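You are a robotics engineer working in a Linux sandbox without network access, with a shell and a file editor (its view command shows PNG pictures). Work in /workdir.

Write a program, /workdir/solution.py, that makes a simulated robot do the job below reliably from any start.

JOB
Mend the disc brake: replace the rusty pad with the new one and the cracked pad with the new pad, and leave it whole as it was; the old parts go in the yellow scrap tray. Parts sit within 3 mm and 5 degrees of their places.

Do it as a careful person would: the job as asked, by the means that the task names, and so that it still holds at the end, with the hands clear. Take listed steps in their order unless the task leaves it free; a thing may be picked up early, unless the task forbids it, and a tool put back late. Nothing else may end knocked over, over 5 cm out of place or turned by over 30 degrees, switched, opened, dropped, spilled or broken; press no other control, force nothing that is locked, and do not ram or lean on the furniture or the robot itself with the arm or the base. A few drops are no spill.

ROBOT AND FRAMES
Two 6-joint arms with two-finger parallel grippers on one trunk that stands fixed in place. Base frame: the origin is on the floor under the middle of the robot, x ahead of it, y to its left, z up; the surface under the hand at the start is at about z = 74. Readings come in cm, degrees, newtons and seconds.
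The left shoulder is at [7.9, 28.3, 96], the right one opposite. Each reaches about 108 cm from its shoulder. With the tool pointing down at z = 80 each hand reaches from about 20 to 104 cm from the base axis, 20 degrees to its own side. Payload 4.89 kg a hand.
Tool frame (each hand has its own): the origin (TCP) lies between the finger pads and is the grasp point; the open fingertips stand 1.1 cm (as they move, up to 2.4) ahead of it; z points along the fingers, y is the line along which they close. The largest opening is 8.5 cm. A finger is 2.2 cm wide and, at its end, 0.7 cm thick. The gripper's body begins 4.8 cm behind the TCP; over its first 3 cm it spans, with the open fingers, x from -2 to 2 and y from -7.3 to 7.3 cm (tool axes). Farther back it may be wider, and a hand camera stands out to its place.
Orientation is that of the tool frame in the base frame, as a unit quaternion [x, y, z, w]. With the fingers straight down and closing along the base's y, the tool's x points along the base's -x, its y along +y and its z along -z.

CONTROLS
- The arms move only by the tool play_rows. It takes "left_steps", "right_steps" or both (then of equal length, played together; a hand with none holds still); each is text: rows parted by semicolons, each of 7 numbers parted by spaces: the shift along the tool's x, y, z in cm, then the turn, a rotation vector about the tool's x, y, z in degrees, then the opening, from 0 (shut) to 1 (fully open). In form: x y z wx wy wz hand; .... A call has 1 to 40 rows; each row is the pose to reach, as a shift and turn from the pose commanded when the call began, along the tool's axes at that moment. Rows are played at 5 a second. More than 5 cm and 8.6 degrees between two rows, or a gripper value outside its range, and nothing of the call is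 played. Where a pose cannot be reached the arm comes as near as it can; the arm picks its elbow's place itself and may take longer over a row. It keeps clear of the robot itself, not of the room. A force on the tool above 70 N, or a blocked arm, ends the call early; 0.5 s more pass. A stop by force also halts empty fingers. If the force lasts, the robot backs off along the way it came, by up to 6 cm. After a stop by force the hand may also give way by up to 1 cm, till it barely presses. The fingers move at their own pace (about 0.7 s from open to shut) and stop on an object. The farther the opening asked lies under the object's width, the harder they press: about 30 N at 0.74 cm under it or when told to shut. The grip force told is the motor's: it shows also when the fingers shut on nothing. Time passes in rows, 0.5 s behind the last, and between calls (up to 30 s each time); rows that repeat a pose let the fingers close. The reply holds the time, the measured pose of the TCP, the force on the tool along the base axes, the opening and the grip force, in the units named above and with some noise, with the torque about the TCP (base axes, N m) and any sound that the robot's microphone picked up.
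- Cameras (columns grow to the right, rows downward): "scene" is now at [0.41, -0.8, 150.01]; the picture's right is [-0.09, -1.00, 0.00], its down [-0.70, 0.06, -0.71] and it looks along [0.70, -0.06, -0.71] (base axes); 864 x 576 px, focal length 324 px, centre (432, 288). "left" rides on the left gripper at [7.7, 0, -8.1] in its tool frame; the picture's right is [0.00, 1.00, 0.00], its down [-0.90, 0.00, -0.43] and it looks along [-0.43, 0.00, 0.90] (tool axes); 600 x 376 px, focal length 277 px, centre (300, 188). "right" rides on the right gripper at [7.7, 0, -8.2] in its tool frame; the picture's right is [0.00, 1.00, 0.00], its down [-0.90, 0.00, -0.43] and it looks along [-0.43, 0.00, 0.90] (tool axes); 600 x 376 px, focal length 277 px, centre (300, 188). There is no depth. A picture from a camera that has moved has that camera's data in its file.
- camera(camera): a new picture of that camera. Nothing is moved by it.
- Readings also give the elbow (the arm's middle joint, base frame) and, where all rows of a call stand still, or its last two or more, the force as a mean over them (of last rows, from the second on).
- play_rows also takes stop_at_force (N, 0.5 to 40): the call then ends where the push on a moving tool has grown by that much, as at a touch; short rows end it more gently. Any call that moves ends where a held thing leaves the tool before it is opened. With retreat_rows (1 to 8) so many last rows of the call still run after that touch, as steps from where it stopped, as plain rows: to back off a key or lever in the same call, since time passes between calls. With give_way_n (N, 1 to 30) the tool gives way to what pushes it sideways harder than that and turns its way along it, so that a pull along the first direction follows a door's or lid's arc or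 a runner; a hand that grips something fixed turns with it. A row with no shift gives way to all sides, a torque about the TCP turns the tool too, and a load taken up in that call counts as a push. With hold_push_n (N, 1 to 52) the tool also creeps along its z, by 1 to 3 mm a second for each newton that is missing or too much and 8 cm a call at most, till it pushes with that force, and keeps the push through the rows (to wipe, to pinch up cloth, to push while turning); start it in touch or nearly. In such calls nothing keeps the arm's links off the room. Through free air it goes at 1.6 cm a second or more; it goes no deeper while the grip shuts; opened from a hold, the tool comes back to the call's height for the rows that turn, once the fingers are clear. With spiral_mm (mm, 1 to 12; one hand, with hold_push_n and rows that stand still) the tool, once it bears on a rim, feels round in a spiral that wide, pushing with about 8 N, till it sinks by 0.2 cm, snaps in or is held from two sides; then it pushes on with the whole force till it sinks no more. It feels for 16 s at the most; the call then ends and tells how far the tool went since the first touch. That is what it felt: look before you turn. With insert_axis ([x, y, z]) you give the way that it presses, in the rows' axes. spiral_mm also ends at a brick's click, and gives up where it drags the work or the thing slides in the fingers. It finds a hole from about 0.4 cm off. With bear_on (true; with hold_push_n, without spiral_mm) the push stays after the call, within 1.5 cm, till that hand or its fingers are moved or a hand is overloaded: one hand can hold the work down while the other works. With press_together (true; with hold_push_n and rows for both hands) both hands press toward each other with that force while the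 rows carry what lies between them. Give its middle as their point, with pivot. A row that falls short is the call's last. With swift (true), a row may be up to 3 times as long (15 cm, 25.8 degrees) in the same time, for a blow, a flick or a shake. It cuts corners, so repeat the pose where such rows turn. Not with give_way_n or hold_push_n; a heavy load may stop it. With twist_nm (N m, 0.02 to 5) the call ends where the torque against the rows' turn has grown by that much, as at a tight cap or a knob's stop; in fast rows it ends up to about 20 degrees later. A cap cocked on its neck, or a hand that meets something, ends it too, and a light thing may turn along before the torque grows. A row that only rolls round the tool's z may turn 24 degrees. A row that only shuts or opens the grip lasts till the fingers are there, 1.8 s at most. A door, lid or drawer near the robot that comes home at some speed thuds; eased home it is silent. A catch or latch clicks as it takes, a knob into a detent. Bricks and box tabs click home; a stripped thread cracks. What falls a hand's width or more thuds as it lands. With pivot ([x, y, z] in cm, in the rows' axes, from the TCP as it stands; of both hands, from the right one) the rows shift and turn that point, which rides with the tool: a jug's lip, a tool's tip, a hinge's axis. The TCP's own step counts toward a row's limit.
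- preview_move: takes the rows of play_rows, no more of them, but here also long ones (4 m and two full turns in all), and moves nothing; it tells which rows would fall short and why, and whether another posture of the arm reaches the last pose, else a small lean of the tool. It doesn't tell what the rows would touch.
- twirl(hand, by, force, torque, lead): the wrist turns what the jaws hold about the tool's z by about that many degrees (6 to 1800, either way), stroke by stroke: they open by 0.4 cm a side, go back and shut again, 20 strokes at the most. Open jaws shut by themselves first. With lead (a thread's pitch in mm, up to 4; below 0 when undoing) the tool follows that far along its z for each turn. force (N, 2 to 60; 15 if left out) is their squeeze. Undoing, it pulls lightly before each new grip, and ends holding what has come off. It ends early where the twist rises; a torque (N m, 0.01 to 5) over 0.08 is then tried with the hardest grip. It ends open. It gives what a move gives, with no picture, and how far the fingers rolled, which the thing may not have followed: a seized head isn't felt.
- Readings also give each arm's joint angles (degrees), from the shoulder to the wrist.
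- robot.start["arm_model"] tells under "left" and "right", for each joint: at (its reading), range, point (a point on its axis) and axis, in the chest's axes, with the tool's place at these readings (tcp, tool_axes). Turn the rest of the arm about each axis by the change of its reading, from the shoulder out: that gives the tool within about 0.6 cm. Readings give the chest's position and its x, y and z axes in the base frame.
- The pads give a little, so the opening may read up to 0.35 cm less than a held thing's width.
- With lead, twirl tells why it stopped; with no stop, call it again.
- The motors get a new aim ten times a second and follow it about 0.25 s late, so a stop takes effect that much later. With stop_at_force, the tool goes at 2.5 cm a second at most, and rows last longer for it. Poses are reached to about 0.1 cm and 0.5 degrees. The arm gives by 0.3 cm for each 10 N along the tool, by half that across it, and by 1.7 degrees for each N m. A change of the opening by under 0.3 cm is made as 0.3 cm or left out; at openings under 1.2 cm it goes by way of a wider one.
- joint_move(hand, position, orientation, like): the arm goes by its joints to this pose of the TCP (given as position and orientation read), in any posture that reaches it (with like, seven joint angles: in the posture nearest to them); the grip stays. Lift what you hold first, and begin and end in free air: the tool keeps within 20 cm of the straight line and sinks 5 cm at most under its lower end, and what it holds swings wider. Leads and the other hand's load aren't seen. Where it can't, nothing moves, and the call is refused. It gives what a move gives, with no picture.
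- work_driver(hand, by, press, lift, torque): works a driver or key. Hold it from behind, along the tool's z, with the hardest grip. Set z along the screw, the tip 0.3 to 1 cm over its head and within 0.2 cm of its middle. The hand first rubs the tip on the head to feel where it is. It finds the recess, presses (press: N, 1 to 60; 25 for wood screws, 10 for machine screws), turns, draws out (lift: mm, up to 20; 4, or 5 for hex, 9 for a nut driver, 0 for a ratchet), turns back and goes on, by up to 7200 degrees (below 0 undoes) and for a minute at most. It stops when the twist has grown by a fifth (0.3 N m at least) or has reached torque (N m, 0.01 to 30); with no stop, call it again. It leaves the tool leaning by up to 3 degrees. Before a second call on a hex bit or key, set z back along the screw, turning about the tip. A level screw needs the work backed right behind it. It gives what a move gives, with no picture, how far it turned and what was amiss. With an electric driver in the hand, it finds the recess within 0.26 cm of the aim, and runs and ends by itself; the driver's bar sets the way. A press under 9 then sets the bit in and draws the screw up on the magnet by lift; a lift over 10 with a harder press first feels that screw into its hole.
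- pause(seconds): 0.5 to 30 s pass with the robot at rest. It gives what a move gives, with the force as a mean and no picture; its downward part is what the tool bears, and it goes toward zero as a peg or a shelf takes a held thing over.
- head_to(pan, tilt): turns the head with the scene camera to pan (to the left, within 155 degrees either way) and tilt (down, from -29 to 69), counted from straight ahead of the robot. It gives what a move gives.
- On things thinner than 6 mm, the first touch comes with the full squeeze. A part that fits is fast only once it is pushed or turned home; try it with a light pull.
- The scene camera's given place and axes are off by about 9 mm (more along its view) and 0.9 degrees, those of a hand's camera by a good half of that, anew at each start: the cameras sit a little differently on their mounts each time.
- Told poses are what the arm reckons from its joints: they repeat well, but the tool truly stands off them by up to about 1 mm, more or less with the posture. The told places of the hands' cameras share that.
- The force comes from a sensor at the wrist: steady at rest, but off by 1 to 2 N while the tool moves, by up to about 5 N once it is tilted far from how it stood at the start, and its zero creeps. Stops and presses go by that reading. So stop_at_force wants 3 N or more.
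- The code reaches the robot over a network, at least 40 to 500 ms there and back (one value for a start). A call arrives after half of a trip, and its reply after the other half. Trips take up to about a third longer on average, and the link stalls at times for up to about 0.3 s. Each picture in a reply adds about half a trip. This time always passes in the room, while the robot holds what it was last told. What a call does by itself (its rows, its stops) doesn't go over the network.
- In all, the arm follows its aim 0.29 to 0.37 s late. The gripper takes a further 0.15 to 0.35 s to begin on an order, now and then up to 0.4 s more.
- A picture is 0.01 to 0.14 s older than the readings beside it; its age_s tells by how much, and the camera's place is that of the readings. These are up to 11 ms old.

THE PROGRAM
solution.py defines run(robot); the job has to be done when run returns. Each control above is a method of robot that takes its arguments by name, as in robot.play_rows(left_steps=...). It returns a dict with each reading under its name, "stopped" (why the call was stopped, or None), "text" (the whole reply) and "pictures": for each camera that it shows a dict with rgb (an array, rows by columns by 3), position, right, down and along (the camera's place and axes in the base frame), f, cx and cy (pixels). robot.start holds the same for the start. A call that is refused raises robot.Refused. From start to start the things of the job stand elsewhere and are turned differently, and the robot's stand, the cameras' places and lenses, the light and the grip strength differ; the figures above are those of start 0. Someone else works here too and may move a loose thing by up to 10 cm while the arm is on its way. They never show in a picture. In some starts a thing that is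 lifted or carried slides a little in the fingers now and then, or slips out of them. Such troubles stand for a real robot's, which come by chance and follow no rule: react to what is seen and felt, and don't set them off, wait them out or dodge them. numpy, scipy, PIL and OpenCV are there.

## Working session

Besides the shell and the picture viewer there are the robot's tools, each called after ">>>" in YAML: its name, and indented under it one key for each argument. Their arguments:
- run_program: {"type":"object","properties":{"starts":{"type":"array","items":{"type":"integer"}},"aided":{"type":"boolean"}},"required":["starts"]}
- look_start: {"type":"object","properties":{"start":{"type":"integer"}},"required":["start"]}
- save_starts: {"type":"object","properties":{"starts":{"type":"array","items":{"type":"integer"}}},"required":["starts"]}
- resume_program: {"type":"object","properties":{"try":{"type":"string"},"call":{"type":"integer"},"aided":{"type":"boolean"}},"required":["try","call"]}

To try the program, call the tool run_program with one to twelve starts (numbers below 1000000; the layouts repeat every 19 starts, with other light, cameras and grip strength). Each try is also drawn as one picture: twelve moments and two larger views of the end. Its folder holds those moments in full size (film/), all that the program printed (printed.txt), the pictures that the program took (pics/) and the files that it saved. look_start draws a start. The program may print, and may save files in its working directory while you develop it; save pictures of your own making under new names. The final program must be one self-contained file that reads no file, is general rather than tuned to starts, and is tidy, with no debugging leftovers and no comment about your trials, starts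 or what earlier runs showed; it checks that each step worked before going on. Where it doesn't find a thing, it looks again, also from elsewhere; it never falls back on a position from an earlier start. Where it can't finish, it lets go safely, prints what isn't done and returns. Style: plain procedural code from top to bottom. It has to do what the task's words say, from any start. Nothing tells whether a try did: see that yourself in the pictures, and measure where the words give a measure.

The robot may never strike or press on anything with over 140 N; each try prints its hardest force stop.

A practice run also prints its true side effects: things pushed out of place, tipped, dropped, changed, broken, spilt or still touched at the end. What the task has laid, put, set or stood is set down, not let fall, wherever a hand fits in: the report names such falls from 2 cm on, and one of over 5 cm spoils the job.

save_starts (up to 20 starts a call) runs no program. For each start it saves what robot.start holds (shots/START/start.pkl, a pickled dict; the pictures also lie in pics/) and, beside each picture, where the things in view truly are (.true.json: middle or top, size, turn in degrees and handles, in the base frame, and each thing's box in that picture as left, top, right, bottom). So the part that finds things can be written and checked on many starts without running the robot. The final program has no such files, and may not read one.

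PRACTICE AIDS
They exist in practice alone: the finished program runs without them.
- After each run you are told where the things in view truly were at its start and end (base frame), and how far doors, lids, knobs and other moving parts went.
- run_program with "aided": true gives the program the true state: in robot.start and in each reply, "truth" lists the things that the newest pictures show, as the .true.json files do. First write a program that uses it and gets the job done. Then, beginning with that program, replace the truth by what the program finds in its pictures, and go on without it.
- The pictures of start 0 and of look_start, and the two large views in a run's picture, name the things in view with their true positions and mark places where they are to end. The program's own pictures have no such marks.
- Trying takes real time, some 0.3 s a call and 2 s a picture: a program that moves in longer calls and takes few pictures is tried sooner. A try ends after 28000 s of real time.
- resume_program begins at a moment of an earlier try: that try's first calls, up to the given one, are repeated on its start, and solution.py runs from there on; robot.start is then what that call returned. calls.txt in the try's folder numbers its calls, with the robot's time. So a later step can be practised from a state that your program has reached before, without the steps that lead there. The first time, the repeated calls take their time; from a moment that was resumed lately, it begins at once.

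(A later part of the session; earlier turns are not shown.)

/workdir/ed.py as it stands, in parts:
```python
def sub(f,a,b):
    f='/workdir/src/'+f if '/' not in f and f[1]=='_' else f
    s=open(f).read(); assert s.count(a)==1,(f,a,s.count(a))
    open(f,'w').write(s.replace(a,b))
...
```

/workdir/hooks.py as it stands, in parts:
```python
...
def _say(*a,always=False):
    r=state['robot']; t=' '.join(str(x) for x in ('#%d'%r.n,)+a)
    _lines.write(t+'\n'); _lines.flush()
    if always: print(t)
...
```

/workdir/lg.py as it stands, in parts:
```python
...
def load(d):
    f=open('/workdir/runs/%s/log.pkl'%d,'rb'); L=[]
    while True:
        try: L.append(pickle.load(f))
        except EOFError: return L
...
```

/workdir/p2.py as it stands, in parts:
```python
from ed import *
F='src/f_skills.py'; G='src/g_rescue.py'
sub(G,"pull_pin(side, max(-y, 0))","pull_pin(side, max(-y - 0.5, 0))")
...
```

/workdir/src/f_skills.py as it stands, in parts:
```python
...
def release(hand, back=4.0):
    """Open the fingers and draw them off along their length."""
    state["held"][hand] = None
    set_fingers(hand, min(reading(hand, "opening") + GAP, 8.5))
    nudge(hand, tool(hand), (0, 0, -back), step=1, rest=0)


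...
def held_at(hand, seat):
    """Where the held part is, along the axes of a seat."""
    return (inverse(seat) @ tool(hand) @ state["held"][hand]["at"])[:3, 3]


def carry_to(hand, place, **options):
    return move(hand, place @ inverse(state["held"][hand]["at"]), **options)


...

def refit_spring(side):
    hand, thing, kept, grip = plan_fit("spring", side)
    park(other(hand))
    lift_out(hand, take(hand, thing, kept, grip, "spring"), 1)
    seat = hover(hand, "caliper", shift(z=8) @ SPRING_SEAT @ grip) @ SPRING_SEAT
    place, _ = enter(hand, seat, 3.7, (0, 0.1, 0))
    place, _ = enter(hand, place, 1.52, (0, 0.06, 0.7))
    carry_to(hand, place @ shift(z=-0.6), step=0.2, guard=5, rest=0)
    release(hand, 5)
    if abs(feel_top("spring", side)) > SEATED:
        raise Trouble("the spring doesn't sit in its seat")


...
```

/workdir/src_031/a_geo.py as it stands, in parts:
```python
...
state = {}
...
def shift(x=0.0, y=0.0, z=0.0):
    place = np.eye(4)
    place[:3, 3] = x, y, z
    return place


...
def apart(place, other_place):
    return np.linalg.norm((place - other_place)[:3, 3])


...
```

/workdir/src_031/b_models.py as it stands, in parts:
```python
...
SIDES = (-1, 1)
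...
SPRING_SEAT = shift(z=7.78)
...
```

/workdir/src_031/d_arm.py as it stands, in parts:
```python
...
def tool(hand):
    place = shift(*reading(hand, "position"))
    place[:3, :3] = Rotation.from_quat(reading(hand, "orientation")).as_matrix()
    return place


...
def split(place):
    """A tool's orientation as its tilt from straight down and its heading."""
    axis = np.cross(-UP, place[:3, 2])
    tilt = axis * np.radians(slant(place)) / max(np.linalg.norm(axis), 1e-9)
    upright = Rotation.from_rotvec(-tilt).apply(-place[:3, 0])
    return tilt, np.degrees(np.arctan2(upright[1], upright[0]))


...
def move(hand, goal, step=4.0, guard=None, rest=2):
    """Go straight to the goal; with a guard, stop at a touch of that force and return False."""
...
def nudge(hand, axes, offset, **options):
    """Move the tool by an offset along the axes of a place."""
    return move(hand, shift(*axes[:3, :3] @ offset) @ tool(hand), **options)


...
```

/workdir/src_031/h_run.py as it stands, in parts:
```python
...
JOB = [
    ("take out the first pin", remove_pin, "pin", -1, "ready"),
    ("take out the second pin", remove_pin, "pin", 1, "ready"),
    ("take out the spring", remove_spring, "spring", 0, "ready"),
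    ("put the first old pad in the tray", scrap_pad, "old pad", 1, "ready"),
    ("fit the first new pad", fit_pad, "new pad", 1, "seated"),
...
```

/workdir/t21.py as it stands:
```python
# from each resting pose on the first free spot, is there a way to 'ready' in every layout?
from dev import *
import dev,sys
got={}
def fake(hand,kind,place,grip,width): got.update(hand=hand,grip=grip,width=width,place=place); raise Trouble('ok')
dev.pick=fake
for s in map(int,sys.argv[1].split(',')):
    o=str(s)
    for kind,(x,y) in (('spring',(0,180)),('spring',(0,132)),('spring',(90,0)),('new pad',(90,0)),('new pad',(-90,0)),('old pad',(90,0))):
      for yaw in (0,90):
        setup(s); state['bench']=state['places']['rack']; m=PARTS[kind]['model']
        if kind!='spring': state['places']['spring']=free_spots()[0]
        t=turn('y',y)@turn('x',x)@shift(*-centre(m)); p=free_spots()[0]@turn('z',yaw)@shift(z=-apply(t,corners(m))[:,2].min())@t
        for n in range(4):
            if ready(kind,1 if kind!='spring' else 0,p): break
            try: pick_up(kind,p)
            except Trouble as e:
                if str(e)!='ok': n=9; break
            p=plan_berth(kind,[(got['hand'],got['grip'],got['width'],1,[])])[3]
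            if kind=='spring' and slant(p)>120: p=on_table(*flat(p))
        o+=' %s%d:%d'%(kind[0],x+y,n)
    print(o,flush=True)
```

```bash
cd /workdir; cat > t29.py <<'EOF'
# end offsets of the parts in the caliper's axes, from the last truths in aided logs
import glob,pickle,numpy as np,sys
np.set_printoptions(suppress=True,precision=2,linewidth=200)
for d in sorted(glob.glob('runs/02[5-9]*')+glob.glob('runs/031*')):
    try:
        if 'is mended' not in open(d+'/printed.txt').read(): continue
    except: continue
    f=open(d+'/log.pkl','rb'); last=None
    while True:
        try: n,kw,r=pickle.load(f)
        except EOFError: break
        t=r.get('truth')
        if t:
            t=t.get('things',t) if isinstance(t,dict) else t
            g=lambda nm:[x for x in t if x['name']==nm and 'centre' in x]
            if len(g('new pad'))==2 and g('pad spring') and g('red brake caliper'): last=(g('new pad'),g('pad spring')[0],g('red brake caliper')[0],g('pad pin'))
    if not last: continue
    pads,s,c,pins=last; a=np.radians(pads[0]['yaw']); u=np.array([np.sin(a),-np.cos(a)]); v=np.array([np.cos(a),np.sin(a)])
    o=lambda x:np.array([(np.array(x['centre'][:2])-c['centre'][:2])@u,(np.array(x['centre'][:2])-c['centre'][:2])@v,x['centre'][2]])
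    print(d[5:],'spring',o(s),(s['yaw']-pads[0]['yaw']+90)%180-90,s['tilt'],'pads',o(pads[0]),o(pads[1]),pads[0]['tilt'],pads[1]['tilt'],s['centre'])
EOF
python t29.py
```

```text
027_start58 spring [ 0.   0.  83.4] -1.0 0 pads [-0.    1.39 81.1 ] [ 0.   -1.39 81.1 ] 0 0 [84.1, 12.2, 83.4]
027_start62 spring [ 0.22  0.02 83.4 ] 1.0 0 pads [ 0.02  1.39 81.1 ] [-0.02 -1.39 81.1 ] 0 0 [83.8, -0.8, 83.4]
027_start64 spring [-0.1  -0.01 83.4 ] -1.0 0 pads [-0.05  1.4  81.1 ] [-0.05 -1.41 81.1 ] 0 0 [85.7, 15.6, 83.4]
027_start65 spring [ 0.06 -0.08 83.4 ] 0.0 0 pads [-0.02  1.36 81.1 ] [ 0.02 -1.36 81.1 ] 0 0 [83.8, -9.7, 83.4]
027_start68 spring [ 0.12  0.07 83.4 ] 0.0 0 pads [ 0.05  1.33 81.1 ] [-0.05 -1.33 81.1 ] 0 0 [85.3, 5.4, 83.4]
027_start72 spring [-0.09  0.11 83.4 ] 0.0 0 pads [-0.09  1.51 81.1 ] [-0.1 -1.4 81.1] 0 0 [87.7, 10.9, 83.4]
027_start74 spring [ 0.1  0.1 83.4] 2.0 0 pads [-0.05  1.4  81.1 ] [ 0.05 -1.4  81.1 ] 0 0 [86.4, 4.5, 83.4]
028_start80 spring [ 0.2  -0.02 83.4 ] -1.0 0 pads [ 0.05  1.4  81.1 ] [ 0.05 -1.41 81.1 ] 0 0 [82.9, 3.1, 83.4]
028_start81 spring [ 0.09 -0.04 83.4 ] 0.0 0 pads [ 0.02  1.39 81.1 ] [ 0.07 -1.43 81.1 ] 0 0 [83.6, -0.8, 83.4]
028_start84 spring [ 0.   0.  83.4] 0.0 0 pads [ 0.06  1.42 81.1 ] [ 0.08 -1.44 81.1 ] 0 0 [83.8, -9.6, 83.4]
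028_start87 spring [-0.08  0.11 83.4 ] 0.0 0 pads [ 0.02  1.41 81.1 ] [-0.01 -1.32 81.1 ] 0 0 [84.8, 7.0, 83.4]
029_start137 spring [-0.01 -0.1  83.4 ] 1.0 0 pads [-0.09  1.31 81.1 ] [-0.12 -1.39 81.1 ] 0 0 [83.0, 3.8, 83.4]
029_start76 spring [-0.1  -0.01 83.4 ] 0.0 0 pads [ 0.05  1.41 81.1 ] [ 0.06 -1.5  81.1 ] 0 0 [79.3, 14.2, 83.4]
029_start78 spring [-0.09 -0.04 83.4 ] 0.0 0 pads [ 0.    1.39 81.1 ] [-0.04 -1.3  81.1 ] 0 0 [83.9, 13.0, 83.4]
029_start79 spring [ 0.2  -0.01 83.4 ] 0.0 0 pads [-0.   1.4 81.1] [ 0.  -1.4 81.1] 0 0 [77.5, -4.9, 83.4]
029_start82 spring [-0.1  -0.03 83.4 ] 0.0 0 pads [-0.05  1.46 81.1 ] [ 0.02 -1.36 81.1 ] 0 0 [84.7, 11.9, 83.4]
029_start83 spring [ 0.11 -0.09 83.4 ] -1.0 0 pads [-0.04  1.3  81.1 ] [ 0.04 -1.3  81.1 ] 0 0 [86.0, 15.7, 83.4]
029_start85 spring [ 0.07 -0.07 83.4 ] 0.0 0 pads [ 0.04  1.27 81.1 ] [-0.05 -1.41 81.1 ] 0 0 [85.9, 13.9, 83.4]
029_start91 spring [ 0.21  0.09 83.4 ] 0.0 0 pads [ 0.1  1.4 81.1] [ 0.1  -1.41 81.1 ] 0 0 [87.9, 11.0, 83.4]
031_start100 spring [-0.09  0.04 83.4 ] 0.0 0 pads [-0.11  1.34 81.1 ] [-0.02 -1.39 81.1 ] 0 0 [83.5, -0.9, 83.4]
031_start101 spring [-0.1  -0.03 83.4 ] -2.0 0 pads [-0.02  1.36 81.1 ] [ 0.02 -1.36 81.1 ] 0 0 [84.7, 11.7, 83.4]
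031_start103 spring [ 0.   0.  83.4] 0.0 0 pads [ 0.04  1.28 81.1 ] [ 0.02 -1.36 81.1 ] 0 0 [83.8, -9.6, 83.4]
031_start105 spring [-0.1  -0.01 83.4 ] -1.0 0 pads [ 0.06  1.31 81.1 ] [ 0.05 -1.4  81.1 ] 0 0 [78.8, 11.4, 83.4]
031_start108 spring [-0.2  0.1 83.4] 0.0 0 pads [-0.   1.5 81.1] [-0.1 -1.3 81.1] 0 0 [78.3, 11.0, 83.4]
031_start110 spring [ 0.21  0.19 83.4 ] 0.0 0 pads [ 0.1  1.4 81.1] [ 0.  -1.4 81.1] 0 0 [88.0, 11.2, 83.4]
031_start156 spring [ 0.01  0.1  83.4 ] 0.0 0 pads [ 0.05  1.4  81.1 ] [-0.05 -1.4  81.1 ] 0 0 [82.8, 3.2, 83.4]
031_start84 spring [ 0.08  0.06 83.4 ] 0.0 0 pads [-0.02  1.36 81.1 ] [-0.06 -1.42 81.1 ] 0 0 [83.9, -9.6, 83.4]
031_start99 spring [-0.09  0.11 83.4 ] 0.0 0 pads [ 0.05  1.4  81.1 ] [ 0.05 -1.41 81.1 ] 0 0 [82.6, 3.2, 83.4]
```

```bash
cd /workdir; cat > t30.py <<'EOF'
import glob,pickle,numpy as np,sys,re
np.set_printoptions(suppress=True,precision=2,linewidth=200)
for d in sys.argv[1:]:
    d='runs/'+d
    f=open(d+'/log.pkl','rb'); i=-1; out=[]
    marks={int(l.split()[0][1:]):l.split('==')[1].split(' t=')[0] for l in open(d+'/trace.txt') if '== carry_out' in l or '== recover' in l}
    go=False
    while True:
        try: n,kw,r=pickle.load(f)
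        except EOFError: break
        i+=1
        if i in marks and ('put back' in marks[i] or go): go=True; print('   ',i,marks[i])
        t=r.get('truth')
        if t and go and n=='camera':
            t=t.get('things',t) if isinstance(t,dict) else t
            g=lambda nm:[x for x in t if x['name']==nm and 'centre' in x]
            if g('new pad') and g('pad spring') and g('red brake caliper'):
                pads,s,c=g('new pad'),g('pad spring')[0],g('red brake caliper')[0]
                a=np.radians(pads[0]['yaw']%180); u=np.array([np.sin(a),-np.cos(a)]); v=np.array([np.cos(a),np.sin(a)])
                o=lambda x:np.array([(np.array(x['centre'][:2])-c['centre'][:2])@u,(np.array(x['centre'][:2])-c['centre'][:2])@v,x['centre'][2]])
                if abs(o(s)[0])<3 and abs(o(s)[1])<3: print(d[5:],i,kw['camera'],o(s),s['yaw'],s['tilt'],c['centre'])
EOF
python t30.py 027_start62 028_start80 029_start79 029_start91 031_start108 031_start110
```

```text
    361  carry_out put back the spring spring 0 seated
027_start62 373 left [ 0.09 -0.04 91.4 ] -68.0 0 [83.5, -0.9, 78.6]
    377  recover spring 0
027_start62 380 left [ 0.26  0.11 83.4 ] -66.0 0 [83.5, -0.9, 78.6]
    385  carry_out put back the second pin pin 1 seated
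027_start62 387 left [ 0.26  0.11 83.4 ] -66.0 0 [83.5, -0.9, 78.6]
027_start62 395 right [ 0.32 -0.02 83.4 ] -66.0 0 [83.5, -0.9, 78.6]
027_start62 402 right [ 0.32 -0.02 83.4 ] -66.0 0 [83.5, -0.9, 78.6]
    432  carry_out put back the first pin pin -1 seated
027_start62 438 left [ 0.32 -0.02 83.4 ] -66.0 0 [83.5, -0.9, 78.6]
027_start62 446 right [ 0.32 -0.02 83.4 ] -66.0 0 [83.5, -0.9, 78.6]
027_start62 453 right [ 0.32 -0.02 83.4 ] -66.0 0 [83.5, -0.9, 78.6]
    456  recover pin -1
027_start62 464 right [ 0.32 -0.02 83.4 ] -66.0 0 [83.5, -0.9, 78.6]
027_start62 466 right [ 0.32 -0.02 83.4 ] -66.0 0 [83.5, -0.9, 78.6]
027_start62 469 right [ 0.32 -0.02 83.4 ] -66.0 0 [83.5, -0.9, 78.6]
027_start62 491 left [ 0.32 -0.02 83.4 ] -66.0 0 [83.5, -0.9, 78.6]
027_start62 493 left [ 0.32 -0.02 83.4 ] -66.0 0 [83.5, -0.9, 78.6]
027_start62 496 left [ 0.32 -0.02 83.4 ] -66.0 0 [83.5, -0.9, 78.6]
027_start62 508 right [ 0.32 -0.02 83.4 ] -66.0 0 [83.5, -0.9, 78.6]
027_start62 517 left [ 0.32 -0.02 83.4 ] -66.0 0 [83.5, -0.9, 78.6]
027_start62 524 right [ 0.22  0.02 83.4 ] -66.0 0 [83.6, -0.9, 78.6]
027_start62 531 right [ 0.26  0.11 83.4 ] -66.0 0 [83.6, -1.0, 78.6]
    378  carry_out put back the spring spring 0 seated
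028_start80 390 left [ 0.31  0.07 91.4 ] -84.0 0 [82.6, 3.0, 78.6]
028_start80 401 left [ 0.2  -0.02 83.4 ] -85.0 0 [82.6, 3.0, 78.6]
    406  carry_out put back the second pin pin 1 seated
028_start80 411 right [ 0.2  -0.02 83.4 ] -85.0 0 [82.6, 3.0, 78.6]
028_start80 420 left [ 0.2  -0.02 83.4 ] -85.0 0 [82.6, 3.0, 78.6]
028_start80 426 right [ 0.2  -0.02 83.4 ] -85.0 0 [82.6, 3.0, 78.6]
    468  carry_out put back the first pin pin -1 seated
028_start80 477 right [ 0.2  -0.02 83.4 ] -85.0 0 [82.7, 3.1, 78.6]
028_start80 485 left [ 0.2  -0.02 83.4 ] -85.0 0 [82.7, 3.1, 78.6]
028_start80 491 right [ 0.2  -0.02 83.4 ] -85.0 0 [82.7, 3.1, 78.6]
    337  carry_out put back the spring spring 0 seated
029_start79 352 left [ 0.   0.  91.3] -86.0 1 [77.2, -4.9, 78.6]
    356  recover spring 0 0
029_start79 359 left [ 0.2  -0.01 83.4 ] -86.0 0 [77.2, -4.9, 78.6]
    364  carry_out put back the second pin pin 1 seated
029_start79 367 scene [ 0.2  -0.01 83.4 ] -86.0 0 [77.2, -4.9, 78.6]
029_start79 369 left [ 0.2  -0.01 83.4 ] -86.0 0 [77.2, -4.9, 78.6]
029_start79 377 right [ 0.2  -0.01 83.4 ] -86.0 0 [77.2, -4.9, 78.6]
029_start79 384 right [ 0.2  -0.01 83.4 ] -86.0 0 [77.2, -4.9, 78.6]
    414  carry_out put back the first pin pin -1 seated
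029_start79 420 left [ 0.3  -0.02 83.4 ] -86.0 0 [77.2, -4.9, 78.6]
029_start79 428 right [ 0.3  -0.02 83.4 ] -86.0 0 [77.2, -4.9, 78.6]
029_start79 435 right [ 0.2  -0.01 83.4 ] -86.0 0 [77.3, -4.9, 78.6]
    339  carry_out put back the spring spring 0 seated
    355  recover spring 0 0
029_start91 408 left [ 0.21  0.09 91.3 ] 94.0 0 [87.6, 10.9, 78.6]
029_start91 418 left [ 0.1  -0.01 83.4 ] 94.0 0 [87.6, 10.9, 78.6]
    423  carry_out put back the second pin pin 1 seated
029_start91 426 scene [ 0.1  -0.01 83.4 ] 94.0 0 [87.6, 10.9, 78.6]
029_start91 428 left [ 0.1  -0.01 83.4 ] 94.0 0 [87.6, 10.9, 78.6]
029_start91 436 right [ 0.2  -0.01 83.4 ] 94.0 0 [87.6, 10.9, 78.6]
029_start91 443 right [ 0.1  -0.01 83.4 ] 94.0 0 [87.7, 10.9, 78.6]
    473  carry_out put back the first pin pin -1 seated
029_start91 479 left [ 0.1  -0.01 83.4 ] 94.0 0 [87.7, 10.9, 78.6]
029_start91 487 right [ 0.1  -0.01 83.4 ] 94.0 0 [87.7, 10.9, 78.6]
029_start91 494 right [ 0.1  -0.01 83.4 ] 94.0 0 [87.7, 10.9, 78.6]
    303  carry_out put back the spring spring 0 seated
031_start108 329 left [-0.2 -0.  91.4] -90.0 0 [78.3, 10.9, 78.6]
    332  recover spring 0 0
031_start108 335 left [-0.2 -0.  83.4] -90.0 0 [78.3, 10.9, 78.6]
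    340  carry_out put back the second pin pin 1 seated
031_start108 343 scene [-0.2 -0.  83.4] -90.0 0 [78.3, 10.9, 78.6]
031_start108 345 left [-0.2 -0.  83.4] -90.0 0 [78.3, 10.9, 78.6]
031_start108 353 right [-0.2 -0.  83.4] -90.0 0 [78.3, 10.9, 78.6]
031_start108 360 right [-0.2 -0.  83.4] -90.0 0 [78.3, 10.9, 78.6]
    400  carry_out put back the first pin pin -1 seated
031_start108 406 left [-0.2 -0.  83.4] -90.0 0 [78.4, 10.9, 78.6]
031_start108 414 right [-0.2 -0.  83.4] -90.0 0 [78.4, 10.9, 78.6]
031_start108 421 right [-0.2 -0.  83.4] -90.0 0 [78.4, 10.9, 78.6]
    426  recover pin -1 0
031_start108 433 scene [-0.2 -0.  83.4] -90.0 0 [78.4, 10.9, 78.6]
031_start108 436 right [-0.2 -0.  83.4] -90.0 0 [78.4, 10.9, 78.6]
031_start108 438 right [-0.2 -0.  83.4] -90.0 0 [78.4, 10.9, 78.6]
031_start108 441 right [-0.2 -0.  83.4] -90.0 0 [78.4, 10.9, 78.6]
031_start108 462 scene [-0.2 -0.  83.4] -90.0 0 [78.4, 10.9, 78.6]
031_start108 465 left [-0.2 -0.  83.4] -90.0 0 [78.4, 10.9, 78.6]
031_start108 467 left [-0.2 -0.  83.4] -90.0 0 [78.4, 10.9, 78.6]
031_start108 470 left [-0.2 -0.  83.4] -90.0 0 [78.4, 10.9, 78.6]
031_start108 482 right [-0.2 -0.  83.4] -90.0 0 [78.4, 10.9, 78.6]
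031_start108 484 right [-0.2 -0.  83.4] -90.0 0 [78.4, 10.9, 78.6]
031_start108 487 right [-0.2 -0.  83.4] -90.0 0 [78.4, 10.9, 78.6]
031_start108 496 left [-0.2 -0.  83.4] -90.0 0 [78.4, 10.9, 78.6]
031_start108 504 right [-0.2 -0.  83.4] -90.0 0 [78.4, 10.9, 78.6]
031_start108 511 right [-0.2 -0.  83.4] -90.0 0 [78.4, 10.9, 78.6]
    313  carry_out put back the spring spring 0 seated
031_start110 329 left [ 0.23  0.39 91.4 ] 93.0 0 [87.7, 10.9, 78.6]
031_start110 342 left [ 0.21  0.09 83.4 ] 94.0 0 [87.7, 10.9, 78.6]
    347  carry_out put back the second pin pin 1 seated
031_start110 350 scene [ 0.21  0.09 83.4 ] 94.0 0 [87.7, 10.9, 78.6]
031_start110 352 left [ 0.21  0.09 83.4 ] 94.0 0 [87.7, 10.9, 78.6]
031_start110 360 right [ 0.21  0.09 83.4 ] 94.0 0 [87.7, 10.9, 78.6]
031_start110 367 right [ 0.21  0.09 83.4 ] 94.0 0 [87.7, 10.9, 78.6]
    399  carry_out put back the first pin pin -1 seated
031_start110 405 left [ 0.21  0.09 83.4 ] 94.0 0 [87.7, 11.0, 78.6]
031_start110 413 right [ 0.21  0.09 83.4 ] 94.0 0 [87.8, 11.0, 78.6]
031_start110 420 right [ 0.21  0.09 83.4 ] 94.0 0 [87.8, 11.0, 78.6]
```

```bash
cd /workdir; cat > p4.py <<'EOF'
from ed import *
F='src/f_skills.py'
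sub(F,'''def refit_spring(side):''','''def centre_spring(hand, seat):
    """Feel with the held spring for both end walls of the caliper, and set it down midway between them."""
    start, walls = shift(z=0.2) @ tool(hand), []
    for way in SIDES:
        move(hand, start, step=0.3, rest=3)
        nudge(hand, seat, (0.9 * way, 0, 0), step=0.1, guard=4, rest=0)
        walls.append(tool(hand))
    midway = (sum(walls) / 2 - start)[:2, 3] if abs(apart(*walls) - 0.8) < 0.3 else (0, 0)
    move(hand, shift(*midway) @ start, step=0.2, rest=4)
    nudge(hand, seat, (0, 0, -0.6), step=0.1, guard=3, rest=0)


def refit_spring(side):''')
sub(F,'''    carry_to(hand, place @ shift(z=-0.6), step=0.2, guard=5, rest=0)
    release(hand, 5)''','''    carry_to(hand, place @ shift(z=-0.6), step=0.2, guard=5, rest=0)
    centre_spring(hand, place)
    release(hand, 5)''')
EOF
python p4.py; cat > x6.py <<'EOF'

# dev only: pins and spring out, spring back
def EXTRA():
    G=globals(); JOB[:]=JOB[:3]+JOB[7:8]
    cs=G['centre_spring']
    def cs2(hand,seat):
        nd=G['nudge']; log=[]
        def nd2(*a,**k):
            r=nd(*a,**k); log.append('%s %s'%(r,held_at(hand,state['places']['caliper']@SPRING_SEAT))); return r
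        G['nudge']=nd2; cs(hand,seat); G['nudge']=nd; _say('CENTRE',hand,*log,always=True)
    G['centre_spring']=cs2
EOF
sh mk.sh dev - - x6.py
sed -i 's/pick_up(kind,p)/pick_up(kind,1 if kind!="spring" else 0,p)/; s/plan_berth(kind,\[/plan_berth(kind,1 if kind!="spring" else 0,[/' t21.py; (timeout 3000 python t21.py 0,4,8,17 > o1.txt 2>&1 &)
```

```text
(no output)
```

>>> run_program:
  starts: [80,110,91,62,68,83]
  aided: true

```text
start 80: the program ran to its end; ended at 495 s after 195 calls; force stops 0; side effects: none; picture: runs/032_start80/film.png
truly, at the start (base frame, cm): red brake caliper middle [82.6, 3.1, 78.6], turned 96.0 degrees; new pad middle [81.5, 25.4, 78.9], turned 90.0 degrees; new pad middle [81.5, 19.6, 78.9], turned -90.0 degrees; pad spring middle [82.6, 3.1, 83.4], turned -84.0 degrees; pad pin middle [80.6, 2.1, 82.4], turned -84.0 degrees; rusty pad middle [82.4, 4.5, 81.1], turned 96.0 degrees; cracked pad middle [82.7, 1.7, 81.1], turned -84.0 degrees; yellow scrap tray top [70.6, -19.9, 74.4], turned -90.0 degrees; yellow scrap tray middle [70.6, -19.9, 75.5], turned -90.0 degrees; dowel pin middle [69.0, -47.0, 75.9], turned -90.0 degrees; relief plunger middle [74.0, -47.0, 75.6], turned -90.0 degrees; dowel pin middle [69.0, -51.0, 75.9], turned -90.0 degrees; relief spring middle [74.0, -51.0, 75.8], turned -90.0 degrees; idler spindle middle [69.0, -55.5, 76.2], turned -90.0 degrees
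truly, at the end (base frame, cm): red brake caliper middle [82.6, 3.1, 78.6], turned -71.0 degrees; new pad middle [81.5, 25.4, 78.9], turned 90.0 degrees; new pad middle [81.5, 19.6, 78.9], turned -90.0 degrees; pad spring middle [82.6, 3.1, 83.4], turned -85.0 degrees; pad pin middle [69.1, -7.8, 75.9], turned 0.0 degrees; pad pin middle [73.0, -7.7, 75.9], turned 0.0 degrees; rusty pad middle [82.5, 4.4, 81.1], turned 96.0 degrees; cracked pad middle [82.8, 1.7, 81.1], turned -84.0 degrees; yellow scrap tray top [70.6, -19.9, 74.4], turned -90.0 degrees; dowel pin middle [69.0, -47.0, 75.9], turned -90.0 degrees; idler spindle middle [69.0, -55.5, 76.2], turned -90.0 degrees; drive gear middle [74.0, -55.5, 78.2], turned -90.0 degrees; relief plunger middle [74.0, -47.0, 75.6], turned -90.0 degrees
#183 CENTRE left False [-0.5  -0.06  0.27] False [0.21 0.01 0.27] False [-0.15 -0.03  0.04]
the brake is mended
#195 end t=495 real 473

start 110: the program ran to its end; ended at 595 s after 226 calls; force stops 0; side effects: none; picture: runs/032_start110/film.png
truly, at the start (base frame, cm): red brake caliper middle [87.5, 10.9, 78.6], turned 94.0 degrees; new pad middle [86.5, 30.4, 78.9], turned 90.0 degrees; new pad middle [86.5, 24.6, 78.9], turned -90.0 degrees; pad spring middle [87.5, 10.9, 83.4], turned -86.0 degrees; pad pin middle [85.6, 10.0, 82.4], turned -86.0 degrees; pad pin middle [89.6, 10.2, 82.4], turned -86.0 degrees; rusty pad middle [87.4, 12.3, 81.1], turned 94.0 degrees; cracked pad middle [87.6, 9.5, 81.1], turned -86.0 degrees; yellow scrap tray top [84.2, -21.2, 74.4], turned -84.0 degrees; dowel pin middle [74.0, -42.0, 75.9], turned -90.0 degrees; yellow scrap tray middle [84.2, -21.2, 75.5], turned -84.0 degrees; relief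 plunger middle [79.0, -42.0, 75.6], turned -90.0 degrees; dowel pin middle [74.0, -46.0, 75.9], turned -90.0 degrees; relief spring middle [79.0, -46.0, 75.8], turned -90.0 degrees; idler spindle middle [74.0, -50.5, 76.2], turned -90.0 degrees; drive gear middle [79.0, -50.5, 78.2], turned -90.0 degrees
truly, at the end (base frame, cm): red brake caliper middle [87.6, 10.9, 78.6], turned -106.0 degrees; new pad middle [86.5, 30.4, 78.9], turned 90.0 degrees; new pad middle [86.5, 24.6, 78.9], turned -90.0 degrees; pad spring middle [87.7, 10.9, 83.4], turned -87.0 degrees; pad pin middle [74.0, -4.1, 75.9], turned 1.0 degrees; pad pin middle [78.0, -4.3, 75.9], turned 1.0 degrees; rusty pad middle [87.5, 12.3, 81.1], turned 94.0 degrees; cracked pad middle [87.7, 9.5, 81.1], turned -86.0 degrees; yellow scrap tray top [84.2, -21.2, 74.4], turned -84.0 degrees; dowel pin middle [74.0, -46.0, 75.9], turned -90.0 degrees; idler spindle middle [74.0, -50.5, 76.2], turned -90.0 degrees; dowel pin middle [74.0, -42.0, 75.9], turned -90.0 degrees; drive gear middle [79.0, -50.5, 78.2], turned -90.0 degrees; relief spring middle [79.0, -46.0, 75.8], turned -90.0 degrees; relief plunger middle [79.0, -42.0, 75.6], turned -90.0 degrees
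take out the spring: the spring slipped out of the fingers
#215 CENTRE left False [-0.51  0.05  0.21] False [ 0.19 -0.04  0.18] False [-0.11 -0.02  0.01]
the brake is mended
#226 end t=595 real 581

start 91: the program ran to its end; ended at 478 s after 187 calls; force stops 0; side effects: none; picture: runs/032_start91/film.png
truly, at the start (base frame, cm): red brake caliper middle [87.5, 10.9, 78.6], turned 94.0 degrees; new pad middle [86.5, 30.4, 78.9], turned 90.0 degrees; new pad middle [86.5, 24.6, 78.9], turned -90.0 degrees; pad spring middle [87.5, 10.9, 83.4], turned -86.0 degrees; pad pin middle [85.6, 10.0, 82.4], turned -86.0 degrees; pad pin middle [89.6, 10.2, 82.4], turned -86.0 degrees; rusty pad middle [87.4, 12.3, 81.1], turned 94.0 degrees; cracked pad middle [87.6, 9.5, 81.1], turned -86.0 degrees; yellow scrap tray top [84.2, -21.2, 74.4], turned -84.0 degrees; yellow scrap tray middle [84.2, -21.2, 75.5], turned -84.0 degrees
truly, at the end (base frame, cm): red brake caliper middle [87.6, 10.9, 78.6], turned -138.0 degrees; new pad middle [86.5, 30.4, 78.9], turned 90.0 degrees; new pad middle [86.5, 24.6, 78.9], turned -90.0 degrees; pad spring middle [87.7, 10.9, 83.4], turned -86.0 degrees; pad pin middle [74.0, -4.3, 75.9], turned 0.0 degrees; pad pin middle [78.0, -4.2, 75.9], turned -180.0 degrees; rusty pad middle [87.5, 12.3, 81.1], turned 94.0 degrees; cracked pad middle [87.7, 9.5, 81.1], turned -86.0 degrees; yellow scrap tray top [84.2, -21.2, 74.4], turned -84.0 degrees; dowel pin middle [74.0, -46.0, 75.9], turned -90.0 degrees; idler spindle middle [74.0, -50.5, 76.2], turned -90.0 degrees; dowel pin middle [74.0, -42.0, 75.9], turned -90.0 degrees; drive gear middle [79.0, -50.5, 78.2], turned -90.0 degrees; relief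 spring middle [79.0, -46.0, 75.8], turned -90.0 degrees; relief plunger middle [79.0, -42.0, 75.6], turned -90.0 degrees
#176 CENTRE left False [-0.43  0.01  0.29] False [0.23 0.05 0.13] False [-0.01 -0.01  0.05]
the brake is mended
#187 end t=477 real 486

start 62: the program ran to its end; ended at 533 s after 216 calls; force stops 0; side effects: none; picture: runs/032_start62/film.png
truly, at the start (base frame, cm): red brake caliper middle [83.4, -0.9, 78.6], turned 112.0 degrees; new pad middle [81.5, 20.4, 78.9], turned 90.0 degrees; new pad middle [81.5, 14.6, 78.9], turned -90.0 degrees; pad spring middle [83.4, -0.9, 83.4], turned -68.0 degrees; pad pin middle [81.8, -2.4, 82.4], turned -68.0 degrees; pad pin middle [85.5, -0.9, 82.4], turned -68.0 degrees; rusty pad middle [82.9, 0.4, 81.1], turned 112.0 degrees; cracked pad middle [83.9, -2.2, 81.1], turned -68.0 degrees; yellow scrap tray top [73.0, -28.1, 74.4], turned -89.0 degrees; yellow scrap tray middle [73.0, -28.1, 75.5], turned -89.0 degrees; dowel pin middle [69.0, -52.0, 75.9], turned -90.0 degrees
truly, at the end (base frame, cm): red brake caliper middle [83.5, -0.9, 78.6], turned 111.0 degrees; new pad middle [81.5, 20.4, 78.9], turned 90.0 degrees; new pad middle [81.5, 14.6, 78.9], turned -90.0 degrees; pad spring middle [83.5, -1.0, 83.4], turned 112.0 degrees; pad pin middle [69.0, -14.2, 75.9], turned 180.0 degrees; pad pin middle [73.0, -14.2, 75.9], turned 180.0 degrees; rusty pad middle [82.9, 0.4, 81.1], turned 112.0 degrees; cracked pad middle [84.0, -2.2, 81.1], turned -68.0 degrees; yellow scrap tray top [73.0, -28.1, 74.4], turned -89.0 degrees; dowel pin middle [69.0, -52.0, 75.9], turned -90.0 degrees; dowel pin middle [69.0, -56.0, 75.9], turned -90.0 degrees; idler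 spindle middle [69.0, -60.5, 76.2], turned -90.0 degrees; drive gear middle [74.0, -60.5, 78.2], turned -90.0 degrees; yellow scrap tray middle [73.0, -28.1, 75.5], turned -89.0 degrees
put back the spring: the spring slipped out of the fingers
#205 CENTRE left False [-0.41  0.05  0.2 ] False [0.3  0.1  0.12] False [-0.06  0.06  0.01]
the brake is mended
#216 end t=533 real 544

start 68: the program ran to its end; ended at 455 s after 191 calls; force stops 0; side effects: none; picture: runs/032_start68/film.png
truly, at the start (base frame, cm): red brake caliper middle [85.0, 5.3, 78.6], turned 105.0 degrees; new pad middle [81.5, 25.4, 78.9], turned 90.0 degrees; new pad middle [81.5, 19.6, 78.9], turned -90.0 degrees; pad spring middle [85.0, 5.3, 83.4], turned -75.0 degrees; pad pin middle [83.3, 4.0, 82.4], turned -75.0 degrees; pad pin middle [87.2, 5.1, 82.4], turned -75.0 degrees; rusty pad middle [84.7, 6.7, 81.1], turned 105.0 degrees; cracked pad middle [85.4, 4.0, 81.1], turned -75.0 degrees; yellow scrap tray top [82.2, -22.4, 74.4], turned -80.0 degrees; yellow scrap tray middle [82.2, -22.4, 75.5], turned -80.0 degrees; dowel pin middle [69.0, -47.0, 75.9], turned -90.0 degrees; relief plunger middle [74.0, -47.0, 75.6], turned -90.0 degrees; dowel pin middle [69.0, -51.0, 75.9], turned -90.0 degrees; relief spring middle [74.0, -51.0, 75.8], turned -90.0 degrees; idler spindle middle [69.0, -55.5, 76.2], turned -90.0 degrees; drive gear middle [74.0, -55.5, 78.2], turned -90.0 degrees
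truly, at the end (base frame, cm): red brake caliper middle [85.1, 5.3, 78.6], turned 166.0 degrees; new pad middle [81.5, 25.4, 78.9], turned 90.0 degrees; new pad middle [81.5, 19.6, 78.9], turned -90.0 degrees; pad spring middle [85.2, 5.3, 83.4], turned -75.0 degrees; pad pin middle [68.9, -9.2, 75.9], turned 0.0 degrees; pad pin middle [73.1, -9.3, 75.9], turned -180.0 degrees; rusty pad middle [84.8, 6.7, 81.1], turned 105.0 degrees; cracked pad middle [85.5, 4.0, 81.1], turned -75.0 degrees; yellow scrap tray top [82.2, -22.4, 74.4], turned -80.0 degrees; dowel pin middle [69.0, -47.0, 75.9], turned -90.0 degrees; dowel pin middle [69.0, -51.0, 75.9], turned -90.0 degrees; idler spindle middle [69.0, -55.5, 76.2], turned -90.0 degrees; drive gear middle [74.0, -55.5, 78.2], turned -90.0 degrees; relief plunger middle [74.0, -47.0, 75.6], turned -90.0 degrees; relief spring middle [74.0, -51.0, 75.8], turned -90.0 degrees
#180 CENTRE left False [-0.38  0.03  0.29] False [0.29 0.02 0.18] False [-0.   -0.01  0.04]
the brake is mended
#191 end t=455 real 462

start 83: the program ran to its end; ended at 450 s after 190 calls; force stops 0; side effects: none; picture: runs/032_start83/film.png
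truly, at the start (base frame, cm): red brake caliper middle [85.5, 15.6, 78.6], turned 83.0 degrees; new pad middle [81.5, 35.4, 78.9], turned 90.0 degrees; new pad middle [81.5, 29.6, 78.9], turned -90.0 degrees; pad spring middle [85.5, 15.6, 83.4], turned -97.0 degrees; pad pin middle [83.5, 15.0, 82.4], turned -97.0 degrees; rusty pad middle [85.7, 17.0, 81.1], turned 83.0 degrees; cracked pad middle [85.4, 14.2, 81.1], turned -97.0 degrees; yellow scrap tray top [84.6, -10.0, 74.4], turned -71.0 degrees; dowel pin middle [69.0, -37.0, 75.9], turned -90.0 degrees
truly, at the end (base frame, cm): red brake caliper middle [85.7, 15.6, 78.6], turned -108.0 degrees; new pad middle [81.5, 35.4, 78.9], turned 90.0 degrees; new pad middle [81.5, 29.6, 78.9], turned -90.0 degrees; pad spring middle [85.7, 15.6, 83.4], turned -97.0 degrees; pad pin middle [69.0, 0.8, 75.9], turned -180.0 degrees; pad pin middle [72.9, 0.9, 75.9], turned 0.0 degrees; rusty pad middle [85.8, 17.0, 81.1], turned 83.0 degrees; cracked pad middle [85.5, 14.2, 81.1], turned -97.0 degrees; yellow scrap tray top [84.6, -10.0, 74.4], turned -71.0 degrees; idler spindle middle [69.0, -45.5, 76.2], turned -90.0 degrees; dowel pin middle [69.0, -37.0, 75.9], turned -90.0 degrees; drive gear middle [74.0, -45.5, 78.2], turned -90.0 degrees
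#178 CENTRE left False [-0.52  0.02  0.15] False [ 0.22 -0.1   0.22] False [-0.15 -0.01  0.02]
the brake is mended
#190 end t=450 real 458
```

```bash
cd /workdir; sed -i 's/abs(apart(\*walls) - 0.8) < 0.3/abs(apart(*walls) - 0.72) < 0.2/' src/f_skills.py; sleep 200; cat o1.txt; pgrep -f t21.py; sh mk.sh final; python - <<'EOF'
import ast,re
s=open('/workdir/solution.py').read(); t=ast.parse(s)
names=[n.name for n in t.body if isinstance(n,(ast.FunctionDef,ast.ClassDef))]+[x.id for n in t.body if isinstance(n,ast.Assign) for g in n.targets for x in ast.walk(g) if isinstance(x,ast.Name)]
print('unused',[n for n in names if len(re.findall(r'\b%s\b'%n,s))<2])
print('dups',[n for n in set(names) if names.count(n)>1])
print('long',[(i+1,len(l)) for i,l in enumerate(s.split('\n')) if len(l)>120])
print(len(s.split('\n')))
for k in sorted(set(re.findall(r'state\["(\w+)"\]',s))): print(k,s.count('state["%s"]'%k),end='; ')
EOF
```

```text
0 s180:2 s180:2 s132:1 s132:1 s90:1 s90:1 n90:1 n90:1 n-90:1 n-90:1 o90:1 o90:1
4 s180:2 s180:2 s132:1 s132:1 s90:1 s90:1 n90:1 n90:1 n-90:1 n-90:1 o90:1 o90:1
8 s180:2 s180:2 s132:1 s132:1 s90:1 s90:1 n90:1 n90:1 n-90:1 n-90:1 o90:1 o90:1
17 s180:2 s180:2 s132:1 s132:1 s90:1 s90:1 n90:1 n90:1 n-90:1 n-90:1 o90:1 o90:1
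unused ['run']
dups []
long [(364, 127), (387, 131), (427, 129), (437, 143), (830, 124), (876, 121), (1264, 128), (1340, 126), (1348, 123), (1412, 124), (1434, 122), (1445, 133)]
1683
arms 5; astray 11; before 4; bench 4; changes 2; grip 4; grooves 2; held 22; hole 4; missed 2; models 9; mount 5; places 49; reply 7; robot 5; snapped 4; steadied 5; stock 5; 
```

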